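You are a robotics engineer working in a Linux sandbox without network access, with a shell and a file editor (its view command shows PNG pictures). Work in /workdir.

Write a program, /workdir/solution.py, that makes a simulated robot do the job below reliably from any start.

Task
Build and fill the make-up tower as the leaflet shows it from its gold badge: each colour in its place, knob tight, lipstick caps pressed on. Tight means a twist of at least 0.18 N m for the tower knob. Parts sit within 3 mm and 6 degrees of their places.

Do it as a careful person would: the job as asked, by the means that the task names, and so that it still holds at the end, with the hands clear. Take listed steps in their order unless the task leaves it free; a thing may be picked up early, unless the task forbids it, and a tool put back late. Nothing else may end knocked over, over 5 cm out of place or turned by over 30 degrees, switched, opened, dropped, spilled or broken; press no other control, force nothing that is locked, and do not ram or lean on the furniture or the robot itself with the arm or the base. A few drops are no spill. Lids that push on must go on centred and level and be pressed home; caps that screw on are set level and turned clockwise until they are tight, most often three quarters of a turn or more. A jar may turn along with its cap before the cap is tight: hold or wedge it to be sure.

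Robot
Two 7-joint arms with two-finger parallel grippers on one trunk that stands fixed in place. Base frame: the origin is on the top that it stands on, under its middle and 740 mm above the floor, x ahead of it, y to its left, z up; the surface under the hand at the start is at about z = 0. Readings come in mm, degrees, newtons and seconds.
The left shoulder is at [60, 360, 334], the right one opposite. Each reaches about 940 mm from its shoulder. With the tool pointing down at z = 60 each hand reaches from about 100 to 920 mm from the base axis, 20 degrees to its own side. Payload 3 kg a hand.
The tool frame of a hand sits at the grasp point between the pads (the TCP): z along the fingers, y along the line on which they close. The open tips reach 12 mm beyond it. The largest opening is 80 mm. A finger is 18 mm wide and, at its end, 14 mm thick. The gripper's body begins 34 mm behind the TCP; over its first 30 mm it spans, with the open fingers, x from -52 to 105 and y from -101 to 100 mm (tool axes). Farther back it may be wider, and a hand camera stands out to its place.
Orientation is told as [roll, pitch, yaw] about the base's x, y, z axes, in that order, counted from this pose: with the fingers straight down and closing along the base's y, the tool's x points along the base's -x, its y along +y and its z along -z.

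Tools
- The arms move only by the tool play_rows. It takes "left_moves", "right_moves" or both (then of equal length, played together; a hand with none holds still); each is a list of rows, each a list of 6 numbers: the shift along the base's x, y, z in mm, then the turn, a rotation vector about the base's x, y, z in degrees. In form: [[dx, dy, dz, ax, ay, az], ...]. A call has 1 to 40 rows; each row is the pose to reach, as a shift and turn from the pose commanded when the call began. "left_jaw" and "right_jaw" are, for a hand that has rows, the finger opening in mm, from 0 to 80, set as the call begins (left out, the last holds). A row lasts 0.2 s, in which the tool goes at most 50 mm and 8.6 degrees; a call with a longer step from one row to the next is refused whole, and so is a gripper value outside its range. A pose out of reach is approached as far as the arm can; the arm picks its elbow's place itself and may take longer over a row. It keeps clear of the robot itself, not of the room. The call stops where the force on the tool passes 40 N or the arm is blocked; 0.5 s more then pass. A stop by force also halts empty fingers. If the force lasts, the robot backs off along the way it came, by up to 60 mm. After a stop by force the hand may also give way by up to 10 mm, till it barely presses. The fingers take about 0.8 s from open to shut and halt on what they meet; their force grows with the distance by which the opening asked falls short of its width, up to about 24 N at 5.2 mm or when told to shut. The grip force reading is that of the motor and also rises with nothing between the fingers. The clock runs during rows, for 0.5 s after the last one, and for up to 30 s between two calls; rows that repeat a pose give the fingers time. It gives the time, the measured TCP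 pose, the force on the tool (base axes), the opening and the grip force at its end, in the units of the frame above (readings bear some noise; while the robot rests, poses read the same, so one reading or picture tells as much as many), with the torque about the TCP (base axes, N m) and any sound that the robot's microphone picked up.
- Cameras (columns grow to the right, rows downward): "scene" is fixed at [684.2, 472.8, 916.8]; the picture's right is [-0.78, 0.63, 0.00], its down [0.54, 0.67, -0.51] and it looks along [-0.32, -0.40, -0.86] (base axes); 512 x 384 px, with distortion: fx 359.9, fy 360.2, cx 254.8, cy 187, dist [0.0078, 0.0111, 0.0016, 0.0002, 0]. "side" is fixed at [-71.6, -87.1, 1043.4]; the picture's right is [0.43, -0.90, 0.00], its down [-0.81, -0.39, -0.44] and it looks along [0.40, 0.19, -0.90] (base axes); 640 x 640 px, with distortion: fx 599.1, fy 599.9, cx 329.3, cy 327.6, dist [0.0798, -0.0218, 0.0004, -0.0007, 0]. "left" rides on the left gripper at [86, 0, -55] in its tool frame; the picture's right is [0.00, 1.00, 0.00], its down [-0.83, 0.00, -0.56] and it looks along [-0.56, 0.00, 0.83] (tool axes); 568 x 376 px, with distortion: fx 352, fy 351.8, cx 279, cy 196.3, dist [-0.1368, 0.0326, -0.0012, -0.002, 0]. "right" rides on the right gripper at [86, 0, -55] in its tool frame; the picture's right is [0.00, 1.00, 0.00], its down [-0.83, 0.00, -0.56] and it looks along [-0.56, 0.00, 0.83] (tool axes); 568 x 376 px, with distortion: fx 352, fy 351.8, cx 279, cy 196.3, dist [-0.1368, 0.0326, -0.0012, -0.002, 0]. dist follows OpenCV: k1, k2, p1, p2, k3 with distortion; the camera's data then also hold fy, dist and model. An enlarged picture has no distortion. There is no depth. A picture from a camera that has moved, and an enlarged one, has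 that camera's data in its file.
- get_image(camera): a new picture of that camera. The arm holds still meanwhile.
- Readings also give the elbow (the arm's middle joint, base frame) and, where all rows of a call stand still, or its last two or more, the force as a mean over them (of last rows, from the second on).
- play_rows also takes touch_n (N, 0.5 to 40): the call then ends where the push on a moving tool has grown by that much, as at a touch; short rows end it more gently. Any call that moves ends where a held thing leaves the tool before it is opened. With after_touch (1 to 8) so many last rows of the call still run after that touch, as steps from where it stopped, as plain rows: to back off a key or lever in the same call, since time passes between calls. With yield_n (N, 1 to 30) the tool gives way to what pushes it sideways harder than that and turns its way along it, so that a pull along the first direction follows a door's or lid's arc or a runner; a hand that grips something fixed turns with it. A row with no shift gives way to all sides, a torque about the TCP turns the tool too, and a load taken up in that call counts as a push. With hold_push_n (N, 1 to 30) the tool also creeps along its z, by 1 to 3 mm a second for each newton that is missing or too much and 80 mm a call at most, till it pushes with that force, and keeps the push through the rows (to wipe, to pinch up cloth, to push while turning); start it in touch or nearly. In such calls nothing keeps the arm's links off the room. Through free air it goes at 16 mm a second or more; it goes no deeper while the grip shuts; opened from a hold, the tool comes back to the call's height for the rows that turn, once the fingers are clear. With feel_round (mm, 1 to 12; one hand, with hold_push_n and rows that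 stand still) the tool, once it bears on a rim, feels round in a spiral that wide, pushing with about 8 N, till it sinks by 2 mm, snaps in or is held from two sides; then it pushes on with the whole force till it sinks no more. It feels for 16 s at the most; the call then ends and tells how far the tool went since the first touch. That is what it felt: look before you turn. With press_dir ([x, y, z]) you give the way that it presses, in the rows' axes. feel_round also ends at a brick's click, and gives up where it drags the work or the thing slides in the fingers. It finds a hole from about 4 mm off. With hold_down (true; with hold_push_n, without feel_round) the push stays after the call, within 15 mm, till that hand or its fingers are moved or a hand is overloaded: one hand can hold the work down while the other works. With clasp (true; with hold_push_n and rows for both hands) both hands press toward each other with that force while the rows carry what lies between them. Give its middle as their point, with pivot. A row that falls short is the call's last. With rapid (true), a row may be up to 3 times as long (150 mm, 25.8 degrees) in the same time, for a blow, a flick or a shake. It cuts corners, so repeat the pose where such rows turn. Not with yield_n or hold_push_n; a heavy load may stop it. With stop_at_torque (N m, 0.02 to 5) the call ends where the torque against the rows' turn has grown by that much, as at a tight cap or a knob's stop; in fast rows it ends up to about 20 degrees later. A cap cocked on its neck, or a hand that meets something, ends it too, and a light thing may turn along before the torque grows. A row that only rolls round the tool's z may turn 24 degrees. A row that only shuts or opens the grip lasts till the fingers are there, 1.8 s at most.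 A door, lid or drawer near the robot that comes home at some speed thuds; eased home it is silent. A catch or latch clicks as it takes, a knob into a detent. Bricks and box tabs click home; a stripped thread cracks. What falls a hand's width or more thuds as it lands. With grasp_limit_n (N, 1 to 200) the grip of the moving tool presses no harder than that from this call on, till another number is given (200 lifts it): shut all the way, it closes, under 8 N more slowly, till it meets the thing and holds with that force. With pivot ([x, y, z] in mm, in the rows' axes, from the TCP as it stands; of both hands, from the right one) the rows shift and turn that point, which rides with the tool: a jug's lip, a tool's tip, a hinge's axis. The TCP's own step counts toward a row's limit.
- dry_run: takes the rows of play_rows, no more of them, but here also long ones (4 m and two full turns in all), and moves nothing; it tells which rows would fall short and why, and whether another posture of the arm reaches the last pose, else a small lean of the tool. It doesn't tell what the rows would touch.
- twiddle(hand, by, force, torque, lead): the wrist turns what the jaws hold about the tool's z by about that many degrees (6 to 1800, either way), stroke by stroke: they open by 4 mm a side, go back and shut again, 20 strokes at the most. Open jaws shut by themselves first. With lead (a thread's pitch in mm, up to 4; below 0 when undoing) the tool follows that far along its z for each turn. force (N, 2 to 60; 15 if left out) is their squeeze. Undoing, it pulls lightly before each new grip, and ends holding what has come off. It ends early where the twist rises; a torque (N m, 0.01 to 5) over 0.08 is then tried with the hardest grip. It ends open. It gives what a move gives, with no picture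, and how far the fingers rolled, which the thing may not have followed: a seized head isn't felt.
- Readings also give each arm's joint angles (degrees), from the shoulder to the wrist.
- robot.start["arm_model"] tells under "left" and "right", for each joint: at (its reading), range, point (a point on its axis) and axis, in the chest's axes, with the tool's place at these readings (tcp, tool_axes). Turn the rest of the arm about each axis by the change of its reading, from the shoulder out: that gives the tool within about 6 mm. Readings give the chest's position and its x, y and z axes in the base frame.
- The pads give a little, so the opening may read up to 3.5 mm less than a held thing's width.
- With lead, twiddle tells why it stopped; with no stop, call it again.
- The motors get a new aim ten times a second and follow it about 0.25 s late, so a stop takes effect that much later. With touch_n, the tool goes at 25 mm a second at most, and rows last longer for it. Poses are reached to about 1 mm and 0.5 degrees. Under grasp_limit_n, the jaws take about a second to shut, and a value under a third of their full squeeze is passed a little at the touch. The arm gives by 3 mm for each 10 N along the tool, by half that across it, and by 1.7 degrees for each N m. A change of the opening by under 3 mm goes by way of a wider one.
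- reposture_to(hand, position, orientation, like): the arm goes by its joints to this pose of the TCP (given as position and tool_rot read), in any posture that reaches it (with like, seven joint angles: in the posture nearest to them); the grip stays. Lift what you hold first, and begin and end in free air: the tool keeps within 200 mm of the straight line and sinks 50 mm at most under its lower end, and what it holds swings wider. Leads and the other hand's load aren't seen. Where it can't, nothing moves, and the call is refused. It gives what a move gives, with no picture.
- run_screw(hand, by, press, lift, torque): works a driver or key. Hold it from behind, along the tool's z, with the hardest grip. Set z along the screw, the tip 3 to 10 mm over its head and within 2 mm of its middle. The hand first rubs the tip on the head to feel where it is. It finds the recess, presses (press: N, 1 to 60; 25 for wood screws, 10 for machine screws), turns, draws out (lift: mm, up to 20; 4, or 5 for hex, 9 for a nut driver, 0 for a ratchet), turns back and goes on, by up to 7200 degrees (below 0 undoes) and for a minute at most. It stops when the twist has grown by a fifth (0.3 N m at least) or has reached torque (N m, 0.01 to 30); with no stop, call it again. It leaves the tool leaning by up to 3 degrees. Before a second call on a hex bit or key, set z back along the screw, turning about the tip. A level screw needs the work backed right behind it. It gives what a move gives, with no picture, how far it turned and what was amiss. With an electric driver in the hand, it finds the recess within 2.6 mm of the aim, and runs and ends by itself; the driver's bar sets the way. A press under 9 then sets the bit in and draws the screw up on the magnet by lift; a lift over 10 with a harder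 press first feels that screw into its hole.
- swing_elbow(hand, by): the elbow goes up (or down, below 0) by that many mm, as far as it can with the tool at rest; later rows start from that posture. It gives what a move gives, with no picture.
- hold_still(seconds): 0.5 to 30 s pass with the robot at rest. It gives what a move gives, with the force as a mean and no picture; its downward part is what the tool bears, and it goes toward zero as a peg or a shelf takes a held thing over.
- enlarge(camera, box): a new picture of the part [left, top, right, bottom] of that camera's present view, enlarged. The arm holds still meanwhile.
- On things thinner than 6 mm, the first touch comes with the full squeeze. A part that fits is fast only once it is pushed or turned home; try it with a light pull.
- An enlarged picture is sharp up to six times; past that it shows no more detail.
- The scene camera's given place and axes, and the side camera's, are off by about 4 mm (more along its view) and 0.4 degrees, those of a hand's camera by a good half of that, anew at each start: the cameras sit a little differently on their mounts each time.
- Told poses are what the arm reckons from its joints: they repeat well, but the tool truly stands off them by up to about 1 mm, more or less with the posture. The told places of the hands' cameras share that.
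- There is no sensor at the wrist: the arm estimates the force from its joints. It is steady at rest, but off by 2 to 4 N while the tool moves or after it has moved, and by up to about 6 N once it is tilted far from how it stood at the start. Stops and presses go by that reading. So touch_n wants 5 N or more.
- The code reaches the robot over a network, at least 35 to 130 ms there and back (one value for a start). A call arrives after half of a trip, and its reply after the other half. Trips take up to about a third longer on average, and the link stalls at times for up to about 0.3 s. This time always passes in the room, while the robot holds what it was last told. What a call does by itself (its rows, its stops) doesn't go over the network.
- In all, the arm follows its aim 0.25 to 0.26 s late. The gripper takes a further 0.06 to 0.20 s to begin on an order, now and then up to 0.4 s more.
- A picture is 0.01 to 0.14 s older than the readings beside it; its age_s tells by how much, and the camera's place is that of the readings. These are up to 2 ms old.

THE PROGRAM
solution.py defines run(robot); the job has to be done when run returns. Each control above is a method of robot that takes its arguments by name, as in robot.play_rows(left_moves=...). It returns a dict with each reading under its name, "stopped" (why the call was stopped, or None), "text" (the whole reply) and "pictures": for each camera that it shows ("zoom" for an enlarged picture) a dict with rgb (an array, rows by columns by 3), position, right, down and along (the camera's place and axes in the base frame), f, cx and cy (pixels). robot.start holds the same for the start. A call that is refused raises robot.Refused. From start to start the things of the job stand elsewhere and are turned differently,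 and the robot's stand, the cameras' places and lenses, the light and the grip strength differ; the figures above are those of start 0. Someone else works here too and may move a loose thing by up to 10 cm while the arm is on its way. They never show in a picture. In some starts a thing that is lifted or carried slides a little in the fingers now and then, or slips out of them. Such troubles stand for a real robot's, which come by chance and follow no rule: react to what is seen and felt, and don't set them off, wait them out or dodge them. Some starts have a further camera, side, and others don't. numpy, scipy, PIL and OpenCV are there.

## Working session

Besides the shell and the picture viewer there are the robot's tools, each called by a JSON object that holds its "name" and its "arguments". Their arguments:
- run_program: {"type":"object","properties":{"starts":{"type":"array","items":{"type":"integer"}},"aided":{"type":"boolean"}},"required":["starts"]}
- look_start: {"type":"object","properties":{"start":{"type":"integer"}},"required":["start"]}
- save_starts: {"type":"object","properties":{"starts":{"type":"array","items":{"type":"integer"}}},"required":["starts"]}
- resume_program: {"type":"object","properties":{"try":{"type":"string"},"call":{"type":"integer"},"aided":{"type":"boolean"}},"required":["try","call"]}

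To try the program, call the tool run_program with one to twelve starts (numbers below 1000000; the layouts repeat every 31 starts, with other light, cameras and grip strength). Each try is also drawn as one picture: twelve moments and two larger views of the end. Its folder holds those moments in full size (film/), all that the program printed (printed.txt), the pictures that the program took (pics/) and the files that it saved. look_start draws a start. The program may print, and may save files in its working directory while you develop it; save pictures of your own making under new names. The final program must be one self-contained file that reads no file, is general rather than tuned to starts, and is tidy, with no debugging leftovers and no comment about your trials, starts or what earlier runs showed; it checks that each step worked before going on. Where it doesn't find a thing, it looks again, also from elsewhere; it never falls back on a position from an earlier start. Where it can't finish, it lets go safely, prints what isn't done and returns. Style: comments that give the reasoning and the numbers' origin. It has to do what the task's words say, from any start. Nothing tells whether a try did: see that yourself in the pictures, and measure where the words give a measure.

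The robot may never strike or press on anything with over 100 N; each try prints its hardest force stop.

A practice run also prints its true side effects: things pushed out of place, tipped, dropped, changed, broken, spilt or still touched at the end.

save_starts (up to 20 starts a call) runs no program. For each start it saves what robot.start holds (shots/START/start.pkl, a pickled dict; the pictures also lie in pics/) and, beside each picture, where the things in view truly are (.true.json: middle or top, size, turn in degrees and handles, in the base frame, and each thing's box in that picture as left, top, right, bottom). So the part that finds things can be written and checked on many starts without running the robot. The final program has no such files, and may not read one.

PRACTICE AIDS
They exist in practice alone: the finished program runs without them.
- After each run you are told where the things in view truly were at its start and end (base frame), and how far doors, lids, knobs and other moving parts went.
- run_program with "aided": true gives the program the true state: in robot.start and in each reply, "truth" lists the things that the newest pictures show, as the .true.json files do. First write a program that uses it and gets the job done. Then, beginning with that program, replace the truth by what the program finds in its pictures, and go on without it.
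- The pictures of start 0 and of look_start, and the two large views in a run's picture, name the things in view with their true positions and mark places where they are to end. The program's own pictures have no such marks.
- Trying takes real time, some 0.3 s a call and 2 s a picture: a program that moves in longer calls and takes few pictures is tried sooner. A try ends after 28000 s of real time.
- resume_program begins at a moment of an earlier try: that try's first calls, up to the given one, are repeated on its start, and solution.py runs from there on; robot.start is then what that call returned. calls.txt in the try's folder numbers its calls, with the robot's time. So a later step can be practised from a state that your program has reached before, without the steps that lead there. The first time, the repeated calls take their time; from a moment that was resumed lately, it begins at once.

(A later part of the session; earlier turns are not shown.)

View /workdir/runs/035_start116/film.png

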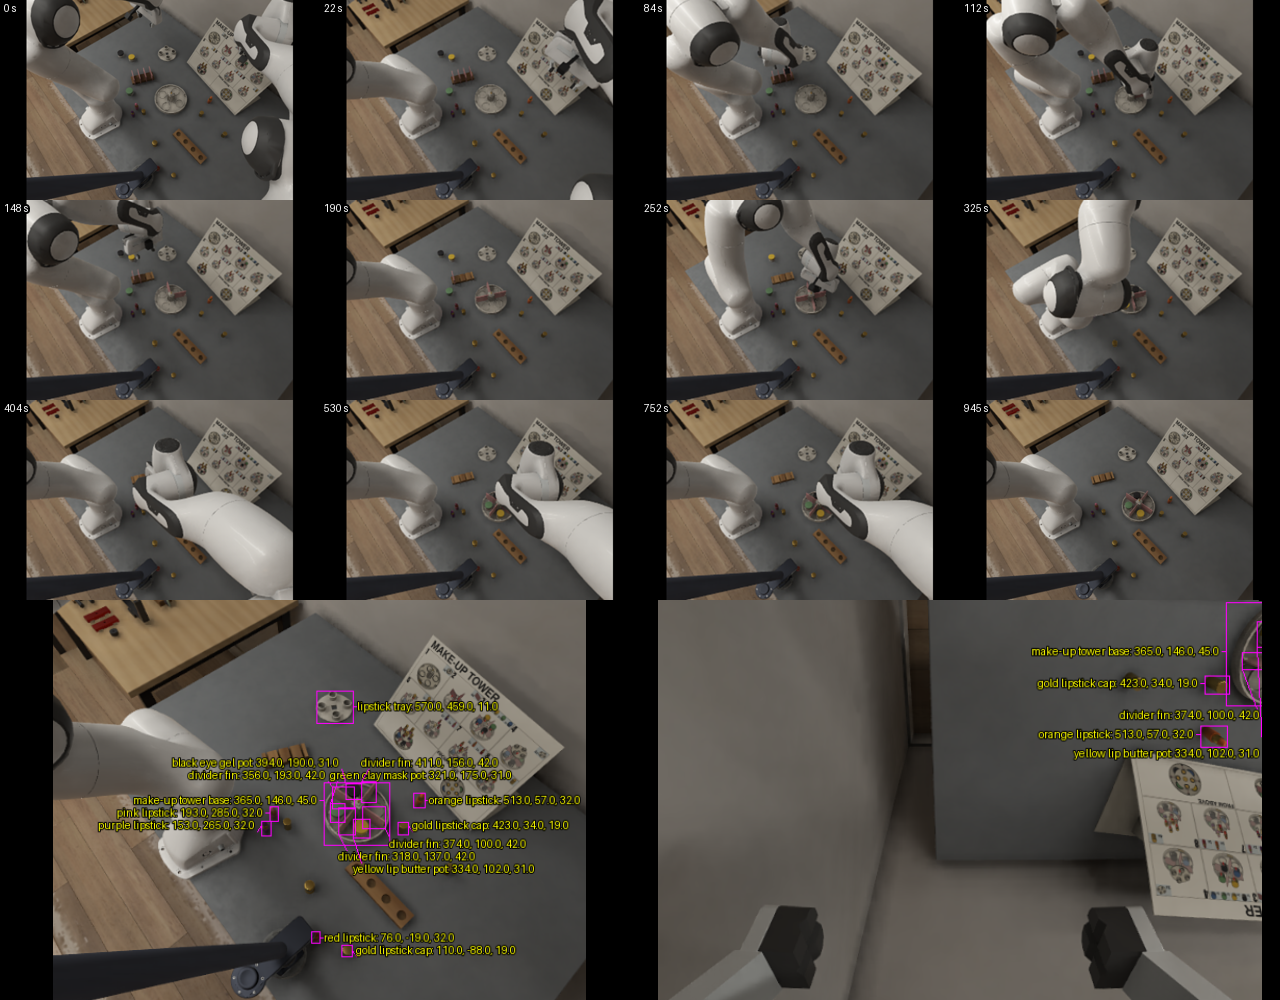

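```bash
cd /workdir; cat src/g_job.py
```

```text
# ---------------------------------------------------------------- building the tower

def grip(height, lean, x=0.0, yaw=0.0):
    """The tool pose that has the middle of the pads at this height of a thing."""
    return tool_pose((x, 0, height), yaw, lean) @ shift(z=-PAD)


def round_grips(standing, lying, length=None, leans=()):
    """The grips on a round thing, at these heights, when it stands, lies or is on its head.

    A slanted grip turns a fallen thing up. Near the table the hand may lean by 35 degrees toward its camera
    and by 60 away from it. An upright grip, also one from end to end, gets a thing out of a tight spot.
    """
    def shallow(height, leans):
        return [grip(height, lean, 3.5 * np.sign(lean)) for lean in leans]

    by_ends = [shift(z=length / 2) @ turn(x=side) @ grip(3.5, 0) for side in (90, -90)] if length else []
    return ([grip(standing, lean) for lean in (*LEANS, *leans)],
            [*shallow(lying, (56, 62, 70, -35, -45, -55)), *shallow(lying - 8, (90, -90)), *shallow(8, (90, -90)),
             *by_ends],
            shallow(7, (146, -122)) if length else [])


def by_edges(height, yaw, lean):
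    """A grip on a fin that lies flat, with the lower edges of the fingertips just off the table."""
    return (shift(z=height) @ turn(x=-90) @ tool_pose((0, 0, -0.9), yaw, lean) @ shift(9 * np.sign(lean), 0, -12))


def any_of(plans):
    """The first of these that is a plan, or None."""
    return next(filter(None, plans), None)


def turns(count):
    return np.array([turn(z=360 * k / count) for k in range(count)])


SLIDE = 18.0  # a thing that slides further than this is out of the pads
LEANS = (0, 15, -15, 30, -30, 45, -45, 60)
FLAT_GRIPS = [*[by_edges(46, -90 * np.sign(lean), lean) for lean in (45, -18, -24, -30)],
              by_edges(27.5, 90, 0), by_edges(27.5, 0, 0)]
# The grips on a thing for each way to rest, its widths between the pads along its axes, the turns that leave
# it the same, how far over its seat it first meets the tower, and below which height it is past every rim.
# A part that has slid down in the fingers stops that much higher.
Handling = namedtuple("Handling", "grips widths places entry inside")
HANDLING = {
    "fin": Handling(([grip(40, lean, 0, yaw) for yaw in (0, 90) for lean in LEANS], FLAT_GRIPS, []), (68, 3, 55),
                    np.r_[turns(2), turns(2) @ on_its_head(55)[0]], 54, SLIDE),
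    # Held by a socket and sticking out sideways, the tray leaves half of the camera's view free.
    "tray": Handling(([grip(16 + 0.1 * abs(lean), lean, SOCKET, yaw) for lean in LEANS for yaw in (90, 270)], [], []),
                     (27.8, 27.8), turns(4), 20, 16),
    "knob": Handling(round_grips(27, 27, 36), (26, 26, 36), turns(24), 10, 3),
    "cap": Handling(round_grips(23, 25, 37), (20.6, 20.6, 37), turns(24), 30, 14),
    **{colour: Handling(round_grips(29, 27, 33, (22, -22)), (39.2, 39.2, 33), turns(24), 5, SLIDE) for colour in POTS},
    **{colour: Handling(round_grips(27, 29), (20, 20), turns(24), 16, 12) for colour in LIPSTICKS},
}


def width_in(kind, held_by):
    """The width of a thing between the pads. The tower's post is held over its corners."""
    return 36.8 if kind == "base" else HANDLING[kind].widths[np.abs(held_by[:3, 1]).argmax()]


# The tower is moved by its post, gripped between the fins: just off the table, or over all that stands on it.
POST_GRIPS = np.array([grip(60, lean, 0, yaw) for lean in (0, 15, -15, 30) for yaw in (45, 135, 225, 315)])
SKIM, OVER_ALL = 8.0, 72.0
MIDDLE = np.array([390.0, 0.0])  # of the space that both hands reach well

# One way to be at a thing: `place` is the turn of the thing that the grip counts from, `way` the way out.
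Visit = namedtuple("Visit", "cost hand grip way opening place")
Plan = namedtuple("Plan", "cost thing start end")
UP = np.array([0.0, 0.0, 1.0])
TOUCH = 7.0  # N; the force reading wanders by up to 4 N while the arm moves
HOME = 2.0  # a part that is felt within this height of its place is in it
TIGHT = 0.18  # N m


class Job(Scene):

    # ------------------------------------------------------------ choosing grips

    def visits(self, hand, thing, pose, grips, picking):
        """For each grip, the best way to be at the thing, which has this pose, or None."""
        places = HANDLING[thing.kind].places
        # A thing that leans is drawn out along its own axis.
        up, best = pose[:3, 2] * np.sign(pose[2, 2]) if abs(pose[2, 2]) > 0.85 else UP, []
        for held_by in grips:
            tools, found = pose @ places @ held_by, None
            for margin, slanted in ((14, False), (14, True), (8, False), (8, True)) if picking else ((4, False),):
                ways = -tools[:, :3, 2] if slanted else np.tile(up, (len(tools), 1))
                # From straight above, a steeply leaning hand would have the thing behind its own fingers.
                sensible = ways[:, 2] < 0.99 if slanted else tools[:, 2, 0] < 0.6 + (not picking)
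                sensible &= (ways[:, 2] > 0.45) & (tools[:, 2, 2] < -0.2)
                sensible &= np.abs(tools[:, 2, 1]) < 0.1 + np.linalg.norm(up[:2])  # the pads stay level, if it does
                if not sensible.any() or found and found.cost < 3:
                    continue
                opening, costs = min(width_in(thing.kind, held_by) + margin, 80), np.full(len(tools), np.inf)
                costs[sensible] = self.costs(hand, tools[sensible], ways[sensible], opening, thing)
                costs += 0.3 * slanted + picking * (14 - margin) / 6
                costs += Rotation.from_matrix(tools[:, :3, :3] @ DOWN[:3, :3]).magnitude() / 9
                if (cost := costs.min()) < (found.cost if found else np.inf):
                    found = Visit(cost, hand, held_by, ways[costs.argmin()], opening, places[costs.argmin()])
            best.append(found)
        return best

    def visit_with_load(self, hand, pose):
        return self.visits(hand, hand.load, pose, [inverse(hand.held)], False)[0]

    def plan(self, things, place):
        """The best way to take one of the things to the place in one grip, or None."""
        plans = []
        for hand, thing in itertools.product(self.hands, things):
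            grips = HANDLING[thing.kind].grips[round(slant(thing.pose) / 90)]
            ends = [end for end in self.visits(hand, thing, place, grips, False) if end]
            for start, end in zip(self.visits(hand, thing, thing.pose, [end.grip for end in ends], True), ends):
                if start:
                    plans.append(Plan(start.cost + end.cost + slant(start.grip @ DOWN) / 15, thing, start, end))
        return min(plans, key=lambda plan: plan.cost, default=None)

    def spots(self, thing):
        """Free places to put a thing: standing, and lying in four directions. Both hands reach the middle."""
        points = np.array([(x, y, 10) for x in range(200, 560, 20) for y in range(-400, 401, 20)], float)
        room, poses = clearance(points[:, None], np.zeros(1), self.others(thing), 150), []
        for k in np.argsort(np.linalg.norm(points[:, :2] - MIDDLE, axis=1) / 8 - room):
            if room[k] > 70 and len(poses) < 8 and all(apart(pose, shift(*points[k])) > 110 for pose in poses):
                poses.append(shift(*points[k, :2]))
        sides = FALLEN.get(thing.kind, [[]])[0][::11][:4] if self.has_fallen(thing) else []
        lying = [pose @ side for pose in poses[:4] for side in sides]
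        if thing.kind == "fin":  # on its 3 mm edge it topples easily, so the rack's free grooves come first
            grooves = [rack.pose @ groove for rack in self.all("fin rack") for groove in GROOVES
                       if all(apart(rack.pose @ groove, fin.pose) > 17 for fin in self.all("fin") if fin.on)]
            poses = grooves + [pose @ turn(z=90 * k) for pose in poses[:4] for k in (0, 1)]
        return poses + lying

    def has_fallen(self, thing):
        """Whether a thing lies or is on its head, or was so when the hand took it."""
        held = [hand.held for hand in self.hands if hand.load is thing]
        return slant(held[0] @ DOWN) > 33 if held else slant(thing.pose) > 45

    def stops(self, thing, place):
        """Yields spots from which a thing can be taken to the place, and then those that lead to such a spot."""
        near, far = [], []
        for spot in self.spots(thing):
            if self.plan([Thing(thing.kind, spot)], place):
                near.append(spot)
                yield spot
            else:
                far.append(spot)
        for spot in far:
            if lies(spot) and any(self.plan([Thing(thing.kind, spot)], goal) for goal in near[:4]):
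                yield spot

    # ------------------------------------------------------------ taking, holding and letting go

    def fetch(self, seat):
        """Picks up a thing for the seat, or else one that is in its way, and tells with which hand."""
        def place():
            return anchor.pose @ seat.offset

        def directly():
            # Under the tray the post can't be gripped, so by then the knob has to be in a hand's reach.
            return (seat.kind != "tray" or self.stroke()) and self.plan(things, place())

        def by_a_spot():
            return any_of(self.plan(things, spot) for spot in self.stops(things[0], place()))

        def by_clearing():
            if not things[0].on and self.examine(things[0]) < GOOD:
                return None
            gaps = {thing: apart(thing.pose, things[0].pose) for thing in self.things
                    if thing.kind in HANDLING and not thing.on and thing not in things}
            return any_of(self.plan([thing], spot) for thing in sorted(gaps, key=gaps.get) if gaps[thing] < 130
                         for spot in self.spots(thing) if apart(spot, things[0].pose) > 130)

        anchor, = self.all(seat.anchor)
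        while not (things := [thing for thing in self.all(seat.kind) if not thing.seated]):
            self.look_for(seat.kind)
        things = [thing for thing in things if apart(thing.pose, place()) < 15] or things  # that one is in the way
        for planner, lift in ((directly, SKIM), (by_a_spot, SKIM), (directly, OVER_ALL), (by_a_spot, OVER_ALL),
                              (by_clearing, 0)):
            if plan := planner() or lift and anchor is self.base and self.move_tower(planner, lift) and planner():
                break
        else:
            self.refused.clear()
            raise Lost(things[0], "can't be gripped")  # what seems out of reach may be a look-alike
        _, thing, start, end = plan
        note("plan", planner.__name__, seat.kind, start.hand.name, thing.pose, slant(start.grip @ DOWN), start.cost, end.cost, start.opening, start.way)
        if planner is directly:
            tool = place() @ end.place @ end.grip
            self.way_to(end.hand, shift(z=HOVER) @ tool, [tool])
        hand = start.hand
        self.grasp(thing, start)
        # The pads have put it in their middle.
        held = inverse(hand.aim) @ thing.pose @ start.place
        held[1, 3] -= (held @ start.grip)[1, 3]
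        hand.load, hand.held, thing.on = thing, held, None
        hand.line(shift(*HOVER * start.way) @ hand.aim, step=20)
        return hand

    def grasp(self, thing, visit):
        """Comes down to the thing with two more looks at it, and shuts the fingers on it."""
        hand, width = visit.hand, width_in(thing.kind, visit.grip)

        def tool(height=0.0):
            return shift(*height * visit.way) @ thing.pose @ visit.place @ visit.grip

        # A fin shows little edge-on, so the first look at it is from beside.
        self.go(hand, tool(HOVER) @ shift(y=35 * (width < 5)), [tool(HOVER / 2), tool()])
        pictures, leaning = [hand.look()], slant(thing.pose)
        self.confirm(thing, pictures, 12)
        if abs(slant(thing.pose) - leaning) > 3:
            raise OutOfReach("it leans")  # so the grip is chosen anew
        hand.line(tool(52), jaw=visit.opening)
        pictures.append(hand.look())
        self.confirm(thing, pictures, 2)
        touched = hand.line(tool(), step=5, touch_n=TOUCH + 1)
        if not touched:
            hand.jaws(0, grasp_limit_n=200)
        note("grasp", touched, hand.width, difference(tool(), hand.pose), hand.force)
        # The pads give, so that the opening reads up to 3.5 less than the width.
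        if touched or not max(EMPTY, width - 3.5) < hand.width < width + 1.5:
            self.refused.append((hand, tool()))  # if it is there after all, another grip may do better
            hand.jaws(visit.opening)
            hand.line(tool(HOVER), step=15)
            raise Lost(thing)

    def let_go(self, hand, opening):
        hand.jaws(opening)
        hand.line(shift(z=HOVER) @ hand.aim, step=15)

    def release(self, hand):
        """Lets go of the load. A light thing may cling to a pad, so the fingers open wide and then feel for it."""
        thing, hand.load = hand.load, None
        way = np.array([shift(z=z) @ hand.aim for z in (0, 10, 22, 36, 55)])
        openings = np.minimum(width_in(thing.kind, inverse(hand.held)) + np.array([20, 14, 10, 7, 4]), 80)
        self.let_go(hand, next((o for o in openings if self.gaps(way, o, thing).min() > 2.5), openings[-1]))
        hand.jaws(0, grasp_limit_n=200)
        note("released", hand.width)
        if hand.width > EMPTY:
            hand.load = thing
            raise Trouble(f"the {NAMES.get(thing.kind, thing.kind)} clings to the fingers")
        return thing

    def put_in_rack(self, hand, pose, visit):
        """Tells whether a fin went into this groove. It has 1 mm to spare a side, so it is tried to both sides too."""
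        rack, = self.all("fin rack")
        groove = inverse(rack.pose) @ pose
        for across in (0, 1.6, -1.6):
            if self.insert(hand, rack, groove @ shift(y=across), visit) is not None:
                fin = self.release(hand)
                fin.pose, fin.on, fin.tries = rack.pose @ groove, rack, 0
                return True
        return False

    def set_aside(self, hand, place=None):
        """Puts the load down, at a spot from where it can be taken to the place anew."""
        for pose in itertools.chain(() if place is None else self.stops(hand.load, place), self.spots(hand.load)):
            if not (visit := self.visit_with_load(hand, pose)):
                continue
            if hand.load.kind != "fin" or pose[2, 3] < 3:
                break
            with suppress(OutOfReach):
                if hand.load.tries < 9 and self.put_in_rack(hand, pose, visit):
                    return
        else:
            raise Trouble("there is no room to put it down")
        pose = pose @ visit.place
        self.go(hand, shift(z=HOVER) @ pose @ visit.grip, [pose @ visit.grip])
        hand.line(shift(z=30) @ pose @ visit.grip)
        hand.line(shift(z=-3) @ pose @ visit.grip, step=3, touch_n=TOUCH)
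        note("aside", difference(pose @ visit.grip, hand.pose))
        hand.jaws(0, grasp_limit_n=2)  # in a light grip it settles on the table before it is on its own
        thing = self.release(hand)
        thing.pose, thing.tries = pose, 0

    def better_place(self, lift):
        """The shift that brings the tower nearest to the middle, when it is carried at this height; or None."""
        start, others = self.base.pose[:3, 3] + 10 * UP, self.whole(self.base)[1]
        shifts = disc(160, 10) if lift == SKIM else disc(700, 20)
        ways = start + shifts[:, None] * np.linspace(0, 1, 15)[:, None]
        # The rim should keep 25 from all things that it doesn't pass over, or as much as it has now.
        room = clearance(ways[:, :, None], np.zeros(1), [solid for solid in others if top(solid) > lift], 112)
        free, spots = room.min(1) >= room[0, 0] - 1, ways[:, -1]
        if lift > SKIM:
            free &= clearance(spots[:, None], np.zeros(1), others, 112) > 100
            free &= (np.abs(spots[:, :2] - MIDDLE) < (140, 350)).all(1)
        costs = np.linalg.norm(spots[:, :2] - MIDDLE, axis=1).clip(60) + np.linalg.norm(shifts, axis=1) / 3
        return shifts[free][costs[free].argmin()] if free.any() else None

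    def move_tower(self, serves, lift):
        """Takes the tower by its post to a better place and turns it, if `serves` then finds a plan."""
        base, start, options = self.base, self.base.pose, []
        if (way := self.better_place(lift)) is None:
            return False
        for angle in (0, 45, -45, 90, -90, 135, -135):
            path = [shift(z=lift) @ nudged(start, share * np.r_[way, 0, 0, angle]) for share in np.linspace(0, 1, 5)]
            path = np.array([start, *path, shift(z=-lift) @ path[-1]])
            costs = np.zeros((2, len(POST_GRIPS)))
            for pose in path:
                self.move(base, pose)
                costs += [self.costs(hand, pose @ POST_GRIPS, np.tile(UP, (len(POST_GRIPS), 1)), 44, base)
                          for hand in self.hands]
            plan = np.isfinite(costs).any() and serves()
            self.move(base, start)
            for (h, k), cost in np.ndenumerate(costs):
                arm, tools = self.hands[h].arm, path @ POST_GRIPS[k]
                if plan and cost < np.inf and np.abs(np.diff(arm.solve(tools, arm.seeds(tools))[0][:, 6])).max() < 90:
                    cost = cost / len(path) + plan.cost + abs(angle) / 60 + slant(POST_GRIPS[k] @ DOWN) / 15
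                    options.append((cost, self.hands[h], POST_GRIPS[k], tools))
        if not options:
            return False
        cost, hand, held_by, tools = min(options, key=lambda option: option[0])
        note("TOWER", hand.name, cost, lift, start, tools[-1] @ inverse(held_by), slant(held_by @ DOWN))
        self.way_to(hand, shift(z=HOVER) @ tools[0], paced(tools))
        self.grasp(base, Visit(cost, hand, held_by, UP, 46, np.eye(4)))
        hand.line(shift(z=lift) @ hand.aim, *tools[2:-1], step=15)
        self.move(base, shift(z=-lift) @ hand.aim @ inverse(held_by))
        hand.line(shift(z=-1) @ base.pose @ held_by, step=3, touch_n=TOUCH + 3)
        self.let_go(hand, 46)
        note("moved", base.pose)
        self.confirm(base, [hand.look()], 12)
        return True

    def orient(self, pictures):
        """Tells whether the badge is found. It may face where no camera gets to, so if not, the base is turned."""
        def turned():
            return abs(difference(before, self.base.pose)[5]) > 80 and Plan(0, self.base, None, None)

        if self.find_badge(pictures):
            return True
        before = self.base.pose
        pictures.clear()
        if not self.move_tower(turned, SKIM) and not self.move_tower(turned, OVER_ALL):
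            raise Trouble("the badge wasn't found")
        return False

    # ------------------------------------------------------------ fitting

    def insert(self, hand, anchor, offset, visit):
        """Lowers the load into its seat. Tells how high over it the hand stopped, or None if it didn't go in."""
        kind, handling = hand.load.kind, HANDLING[hand.load.kind]
        if anchor.kind == "fin rack":  # its grooves are 12 deep
            handling = handling._replace(entry=12, inside=9)

        def tool(height, out=0.0):
            return anchor.pose @ offset @ shift(out, 0, height) @ visit.place @ inverse(hand.held)

        # A fin has 1 mm to spare at each end. It passes the post's top a little outward, and then leans
        # on the post to pass the rim, which it meets 12 over its seat.
        stages = [(handling.entry + 3, 0)]
        if kind == "fin" and anchor is self.base:
            stages = [(57, 2.5), (34, 2.5), (31, -1), (8, -0.7)]
        self.go(hand, tool(handling.entry + 50), [tool(0)])
        hand.load.tries += 1
        pictures = [hand.look()]
        self.confirm(anchor, pictures, 12)
        hand.line(tool(handling.entry + 22, stages[0][1]))
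        pictures.append(hand.look())
        self.confirm(anchor, pictures, 2)
        hand.line(*[tool(*stage) for stage in stages], tool(-2.5), step=3, touch_n=TOUCH)
        note("down", difference(tool(0), hand.pose), hand.force)
        if (height := hand.pose[2, 3] - tool(0)[2, 3]) < handling.inside:
            return height
        hand.line(shift(z=handling.entry + 25) @ hand.aim, step=8)
        return None

    def press_home(self, hand, thing):
        """Presses on a thing from above with the fingertips, and tells how far its top is over its height."""
        tips = carried(hand.aim, [(x, 0, 12) for x in (-9, 0, 9)])
        # An upright hand presses with the middle of its tips, a leaning one with their lower edge.
        tip = tips[tips[:, 2].argmin() if slant(hand.aim @ DOWN) > 5 else 1]
        down = shift(*np.r_[thing.pose[:2, 3], max(map(top, thing.solids()))] - tip) @ hand.aim
        hand.line(shift(z=SLIDE + 8) @ down, jaw=50 * (thing.kind == "tray"))  # on two sockets, lest it tip
        hand.line(shift(z=-6) @ down, step=3, touch_n=TOUCH + 4)  # a cap snaps on at about 5 N
        height = hand.pose[2, 3] - down[2, 3]
        note("pressed", thing.kind, height)
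        hand.line(shift(z=45) @ down, step=15)
        return height

    def shown(self, thing, picture):
        """Whether the picture shows the thing in its seat."""
        if thing.kind != "tray":
            self.confirm(thing.on, [picture], 12)
        pose, score = self.locate(thing, [picture], 2, 3)
        return score > 0.6 * SOUGHT[thing.kind].least and apart(pose, thing.pose) < 3

    def check(self, hand, thing, height):
        """Whether a thing that was let go so high over its seat is in it. What isn't there at all is lost."""
        pictures = [hand.look()]
        if thing.kind in LIPSTICKS or thing.kind == "knob":  # one is soft, the other stands loose
            pictures = itertools.chain(pictures, itertools.islice(self.views_round(thing.pose, 260), 3))
            height = 0 if any(self.shown(thing, picture) for picture in pictures) else -np.inf
        elif not self.shown(thing, pictures[0]) or height > HOME or thing.kind in ("cap", *POTS):
            height = self.press_home(hand, thing)
        if height < -HOME:
            raise Lost(thing)
        if height > HOME:
            thing.pose, thing.seated = shift(z=height) @ thing.pose, False
        return thing.seated

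    def install(self, seat):
        """Fills the seat, unless an earlier attempt did, and tells whether the part is in it."""
        anchor, = self.all(seat.anchor)
        if any(thing.seated and apart(thing.pose, anchor.pose @ seat.offset) < 5 for thing in self.all(seat.kind)):
            return True
        hand = next((hand for hand in self.hands if hand.load), None) or self.fetch(seat)
        if hand.load.kind != seat.kind:
            self.set_aside(hand)
            return False
        while hand.load.tries < 2 and (visit := self.visit_with_load(hand, anchor.pose @ seat.offset)):
            if (height := self.insert(hand, anchor, seat.offset, visit)) is not None:
                thing = self.release(hand)
                thing.pose, thing.on, thing.seated = anchor.pose @ seat.offset, anchor, True
                return self.check(hand, thing, height)
        note("ASIDE")
        thing, tried = hand.load, hand.load.tries
        self.set_aside(hand, anchor.pose @ seat.offset)
        if tried and thing.kind == "cap":
            self.find_mouth(thing)
        return False

    # ------------------------------------------------------------ tightening the knob

    def at_knob(self, yaw, height=0.0):
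        """The tool pose on the knob's head. The fingertips are then 6 over the tray's sockets."""
        return shift(*self.base.pose[:3, 3]) @ tool_pose((0, 0, 110 + height), yaw)

    def stroke(self):
        """The hand, and the yaws from and to which it can turn the knob clockwise in one grip; or None."""
        yaws, best = np.arange(360, -361, -15), (74, None)
        tools = np.array([self.at_knob(yaw) for yaw in yaws])
        for hand in self.hands:
            free = self.costs(hand, tools, np.tile(UP, (len(tools), 1)), 38, *self.all("knob")) < 6
            rolls = hand.arm.solve(tools, hand.arm.seeds(tools))[0][:, 6]
            first = 0
            for k, yaw in enumerate(yaws):
                if not free[k] or not free[k - 1] or abs(rolls[k] - rolls[k - 1]) > 90:
                    first = k
                elif best[0] < yaws[first] - yaw <= 270:
                    best = yaws[first] - yaw, (hand, yaws[first], yaw)
        return best[1]

    def turn_knob(self, hand, yaws, step, **options):
        """Turns from yaw to yaw while pressing down. Tells the last yaw, if the pads slipped, and the mean torque.

        The table alone holds the tower against hardly more than the twist that is asked for, so the hand
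        presses on it with some 11 N. Pads that slip round the knob also sink down on it.
        """
        def tool(yaw):  # the hand follows the thread's pitch of 1 mm
            return self.at_knob(yaw, (yaw - yaws[0]) / 360 - depth)

        for depth in (1.2, 2, 2.7, 3.5):  # the arm gives by 3 mm for 10 N, but by far less when it is folded
            hand.press([tool(yaws[0])])
            if hand.force[2] > 10.5:
                break
        if hand.force[2] > 16:  # under such a push the pads would creep
            depth *= 11 / hand.force[2]
            hand.press([tool(yaws[0])])
        give, torques = hand.pose[2, 3] - hand.aim[2, 3], []
        for start, end in zip(yaws, yaws[1:]):
            stopped = hand.press([tool(yaw) for yaw in spaced(start, end, step)], **options)
            slipped = bool(stopped) or hand.pose[2, 3] - hand.aim[2, 3] < 0.72 * give
            torques.append(hand.torque[2])
            note("turned", yaws[0] - end, stopped and stopped[30:60], give, hand.pose[2, 3] - hand.aim[2, 3], hand.force[2], hand.torque[2], None)
            if stopped or slipped and options:
                break
        return end + (heading(hand.aim @ DOWN) - end + 20) % 360 - 20, slipped, np.mean(torques[len(torques) // 4:])

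    def tighten(self, knob):
        """Turns the knob stroke by stroke till the pads slip, which they do at 0.3 to 0.5 N m.

        A slow turn with a new grip then has to make them slip again, and to show the twist that is asked for.
        """
        if not (stroke := self.stroke()):
            raise Trouble("no hand can turn the knob")
        hand, first, last = stroke
        note("stroke", hand.name, first, last)
        self.go(hand, self.at_knob(first, 60), [self.at_knob(yaw) for yaw in spaced(first, last, 8)])
        pictures = [hand.look()]
        self.confirm(knob.on, pictures, 12)
        hand.line(self.at_knob(first, 30), jaw=38)
        self.confirm(knob.on, pictures + [hand.look()], 2)
        missed = hand.line(self.at_knob(first), step=5, touch_n=TOUCH + 1)
        turned, slipped, tight = 0, False, False
        while not tight and turned < 9 * 360:  # it takes a little over six turns
            idle = hand.steady_torque()[2] if slipped else None  # the reading has an offset
            if not missed:
                hand.jaws(0)
            if missed or not 22.5 < hand.width < 27.5:
                self.let_go(hand, 38)
                raise Lost(knob)
            if slipped:
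                yaw, slipped, twist = self.turn_knob(hand, spaced(first, first - 42, 6), 2)
                tight = slipped and twist - idle > 1.1 * TIGHT
                note("twist", twist - idle, slipped)
            else:
                yaw, slipped, _ = self.turn_knob(hand, spaced(first, last, 90), 12, stop_at_torque=0.25)
            turned += max(first - yaw, 200 * slipped)
            hand.play([self.at_knob(yaw)], 38)
            if not tight:
                hand.play([self.at_knob(angle) for angle in spaced(yaw, first, 22)])
        hand.line(shift(z=45) @ hand.aim, step=15)
        knob.pose = knob.on.pose @ shift(z=6)
        self.confirm(knob.on, [hand.look()], 12)
        if not tight:
            raise Trouble("the knob doesn't get tight")
        return True

    # ------------------------------------------------------------ the whole job

    def persist(self, step, *arguments):
        """Repeats a step till it has worked. A refused way costs no motion, so it counts for little."""
        patience, lost, reason = 12.0, None, "it doesn't go in"
        while patience > 0:
            try:
                if lost:
                    lost, thing = None, lost
                    self.find_again(thing)
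                if step(*arguments):
                    return
                patience -= 1
            except self.setbacks as trouble:
                note("TROUBLE", repr(trouble))
                patience -= 0.2 if isinstance(trouble, OutOfReach) else 1
                lost, reason = getattr(trouble, "thing", None), str(trouble)
        raise Trouble(reason)

    def build(self, steps):
        """Works through the steps, and takes each off the list when it is done."""
        if not self.base:
            self.persist(self.orient, self.survey())
        while steps:
            self.persist(self.install, steps[0])
            if steps[0].kind == "knob":
                self.persist(self.tighten, *self.all("knob"))
            steps.pop(0)
            note("DONE", len(STEPS) - len(steps))

    def withdraw(self):
        for hand in self.hands:
            with suppress(*self.setbacks):
                if hand.load:
                    self.set_aside(hand)
            with suppress(*self.setbacks):
                self.park(hand)


def run(robot):
    job, steps = Job(robot), list(STEPS)
    try:
        job.build(steps)
    except job.setbacks as trouble:
        print(f"Stopped: {trouble}. Not done:", ", ".join(NAMES.get(seat.kind, seat.kind) for seat in steps))
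    else:
        print("The tower is built and filled.")
    finally:
        job.withdraw()
```

```bash
cd /workdir; sed -n 175,272p runs/035_start116/calls.txt | awk '{printf "%s %s %s | ", $1,$2,$4} NR%6==0{print ""}'; echo; ls runs/035_start116/pics | grep png | tr '\n' ' '; cat runs/035_start116/pics/330_right.json | head -50
```

```text
175 339.4 play_rows | 176 339.5 get_image | 177 342.9 play_rows | 178 344.1 play_rows | 179 346.5 play_rows | 180 347.7 play_rows | 
181 348.7 play_rows | 182 350.5 play_rows | 183 350.6 get_image | 184 352.8 dry_run | 185 353.3 dry_run | 186 358.5 play_rows | 
187 362.5 play_rows | 188 362.6 get_image | 189 363.9 play_rows | 190 364.0 get_image | 191 366.9 play_rows | 192 368.4 play_rows | 
193 370.0 play_rows | 194 370.6 dry_run | 195 377.4 play_rows | 196 377.5 get_image | 197 379.5 play_rows | 198 379.6 get_image | 
199 383.2 play_rows | 200 384.4 play_rows | 201 386.2 play_rows | 202 387.6 play_rows | 203 387.7 get_image | 204 389.8 play_rows | 
205 392.9 play_rows | 206 394.3 play_rows | 207 394.6 dry_run | 208 397.4 play_rows | 209 397.5 get_image | 210 397.7 dry_run | 
211 402.9 play_rows | 212 404.3 play_rows | 213 404.4 get_image | 214 404.5 dry_run | 215 408.1 play_rows | 216 408.2 get_image | 
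217 425.5 dry_run | 218 428.9 play_rows | 219 429.0 get_image | 220 429.2 dry_run | 221 434.4 play_rows | 222 434.5 get_image | 
223 434.7 dry_run | 224 438.1 play_rows | 225 438.2 get_image | 226 442.5 dry_run | 227 445.3 play_rows | 228 445.4 get_image | 
229 445.6 dry_run | 230 450.8 play_rows | 231 452.2 play_rows | 232 452.3 get_image | 233 452.5 dry_run | 234 455.9 play_rows | 
235 456.0 get_image | 236 486.1 dry_run | 237 489.5 play_rows | 238 489.6 get_image | 239 489.7 dry_run | 240 494.9 play_rows | 
241 496.3 play_rows | 242 496.4 get_image | 243 496.6 dry_run | 244 500.2 play_rows | 245 500.3 get_image | 246 530.4 dry_run | 
247 534.0 play_rows | 248 534.1 get_image | 249 534.3 dry_run | 250 539.4 play_rows | 251 540.8 play_rows | 252 540.9 get_image | 
253 541.0 dry_run | 254 544.6 play_rows | 255 544.7 get_image | 256 574.8 dry_run | 257 578.2 play_rows | 258 578.4 get_image | 
259 578.5 dry_run | 260 583.7 play_rows | 261 585.1 play_rows | 262 585.2 get_image | 263 585.4 dry_run | 264 588.8 play_rows | 
265 588.9 get_image | 266 619.0 dry_run | 267 622.6 play_rows | 268 622.7 get_image | 269 622.9 dry_run | 270 628.1 play_rows | 
271 629.5 play_rows | 272 629.6 get_image | 
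000_left.png 000_right.png 000_scene.png 000_side.png 005_left.png 008_left.png 012_left.png 015_left.png 020_right.png 023_right.png 027_right.png 030_right.png 036_right.png 040_right.png 048_left.png 050_left.png 058_left.png 060_left.png 066_left.png 071_left.png 074_left.png 081_left.png 083_left.png 089_left.png 095_left.png 097_left.png 104_left.png 106_left.png 112_left.png 125_left.png 127_left.png 135_left.png 138_left.png 143_left.png 149_left.png 151_left.png 158_left.png 160_left.png 166_left.png 174_left.png 176_left.png 184_left.png 186_left.png 191_left.png 204_right.png 206_right.png 214_right.png 220_right.png 222_right.png 228_right.png 230_right.png 236_right.png 242_right.png 247_right.png 250_right.png 254_right.png 257_right.png 260_right.png 263_right.png 268_right.png 271_right.png 275_right.png 279_right.png 282_right.png 286_right.png 290_right.png 293_right.png 297_right.png 301_right.png 304_right.png 308_right.png 312_right.png 315_right.png 319_right.png 323_right.png 326_right.png 330_right.png 334_right.png 337_right.png 341_right.png 345_right.png 348_right.png 352_right.png 356_right.png 361_right.png 365_right.png 369_right.png 372_right.png 376_right.png 380_right.png 383_right.png {"position": [554.5, 144.7, 319.6], "right": [-0.0015, -1.0, -0.002], "down": [-0.828, 0.0002, 0.5607], "along": [-0.5607, 0.0025, -0.828], "f": 352.0, "cx": 279.0, "cy": 196.3, "fy": 351.8, "dist": [-0.1368, 0.0326, -0.0012, -0.002, 0], "model": "radial", "age_s": 0.094}
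```

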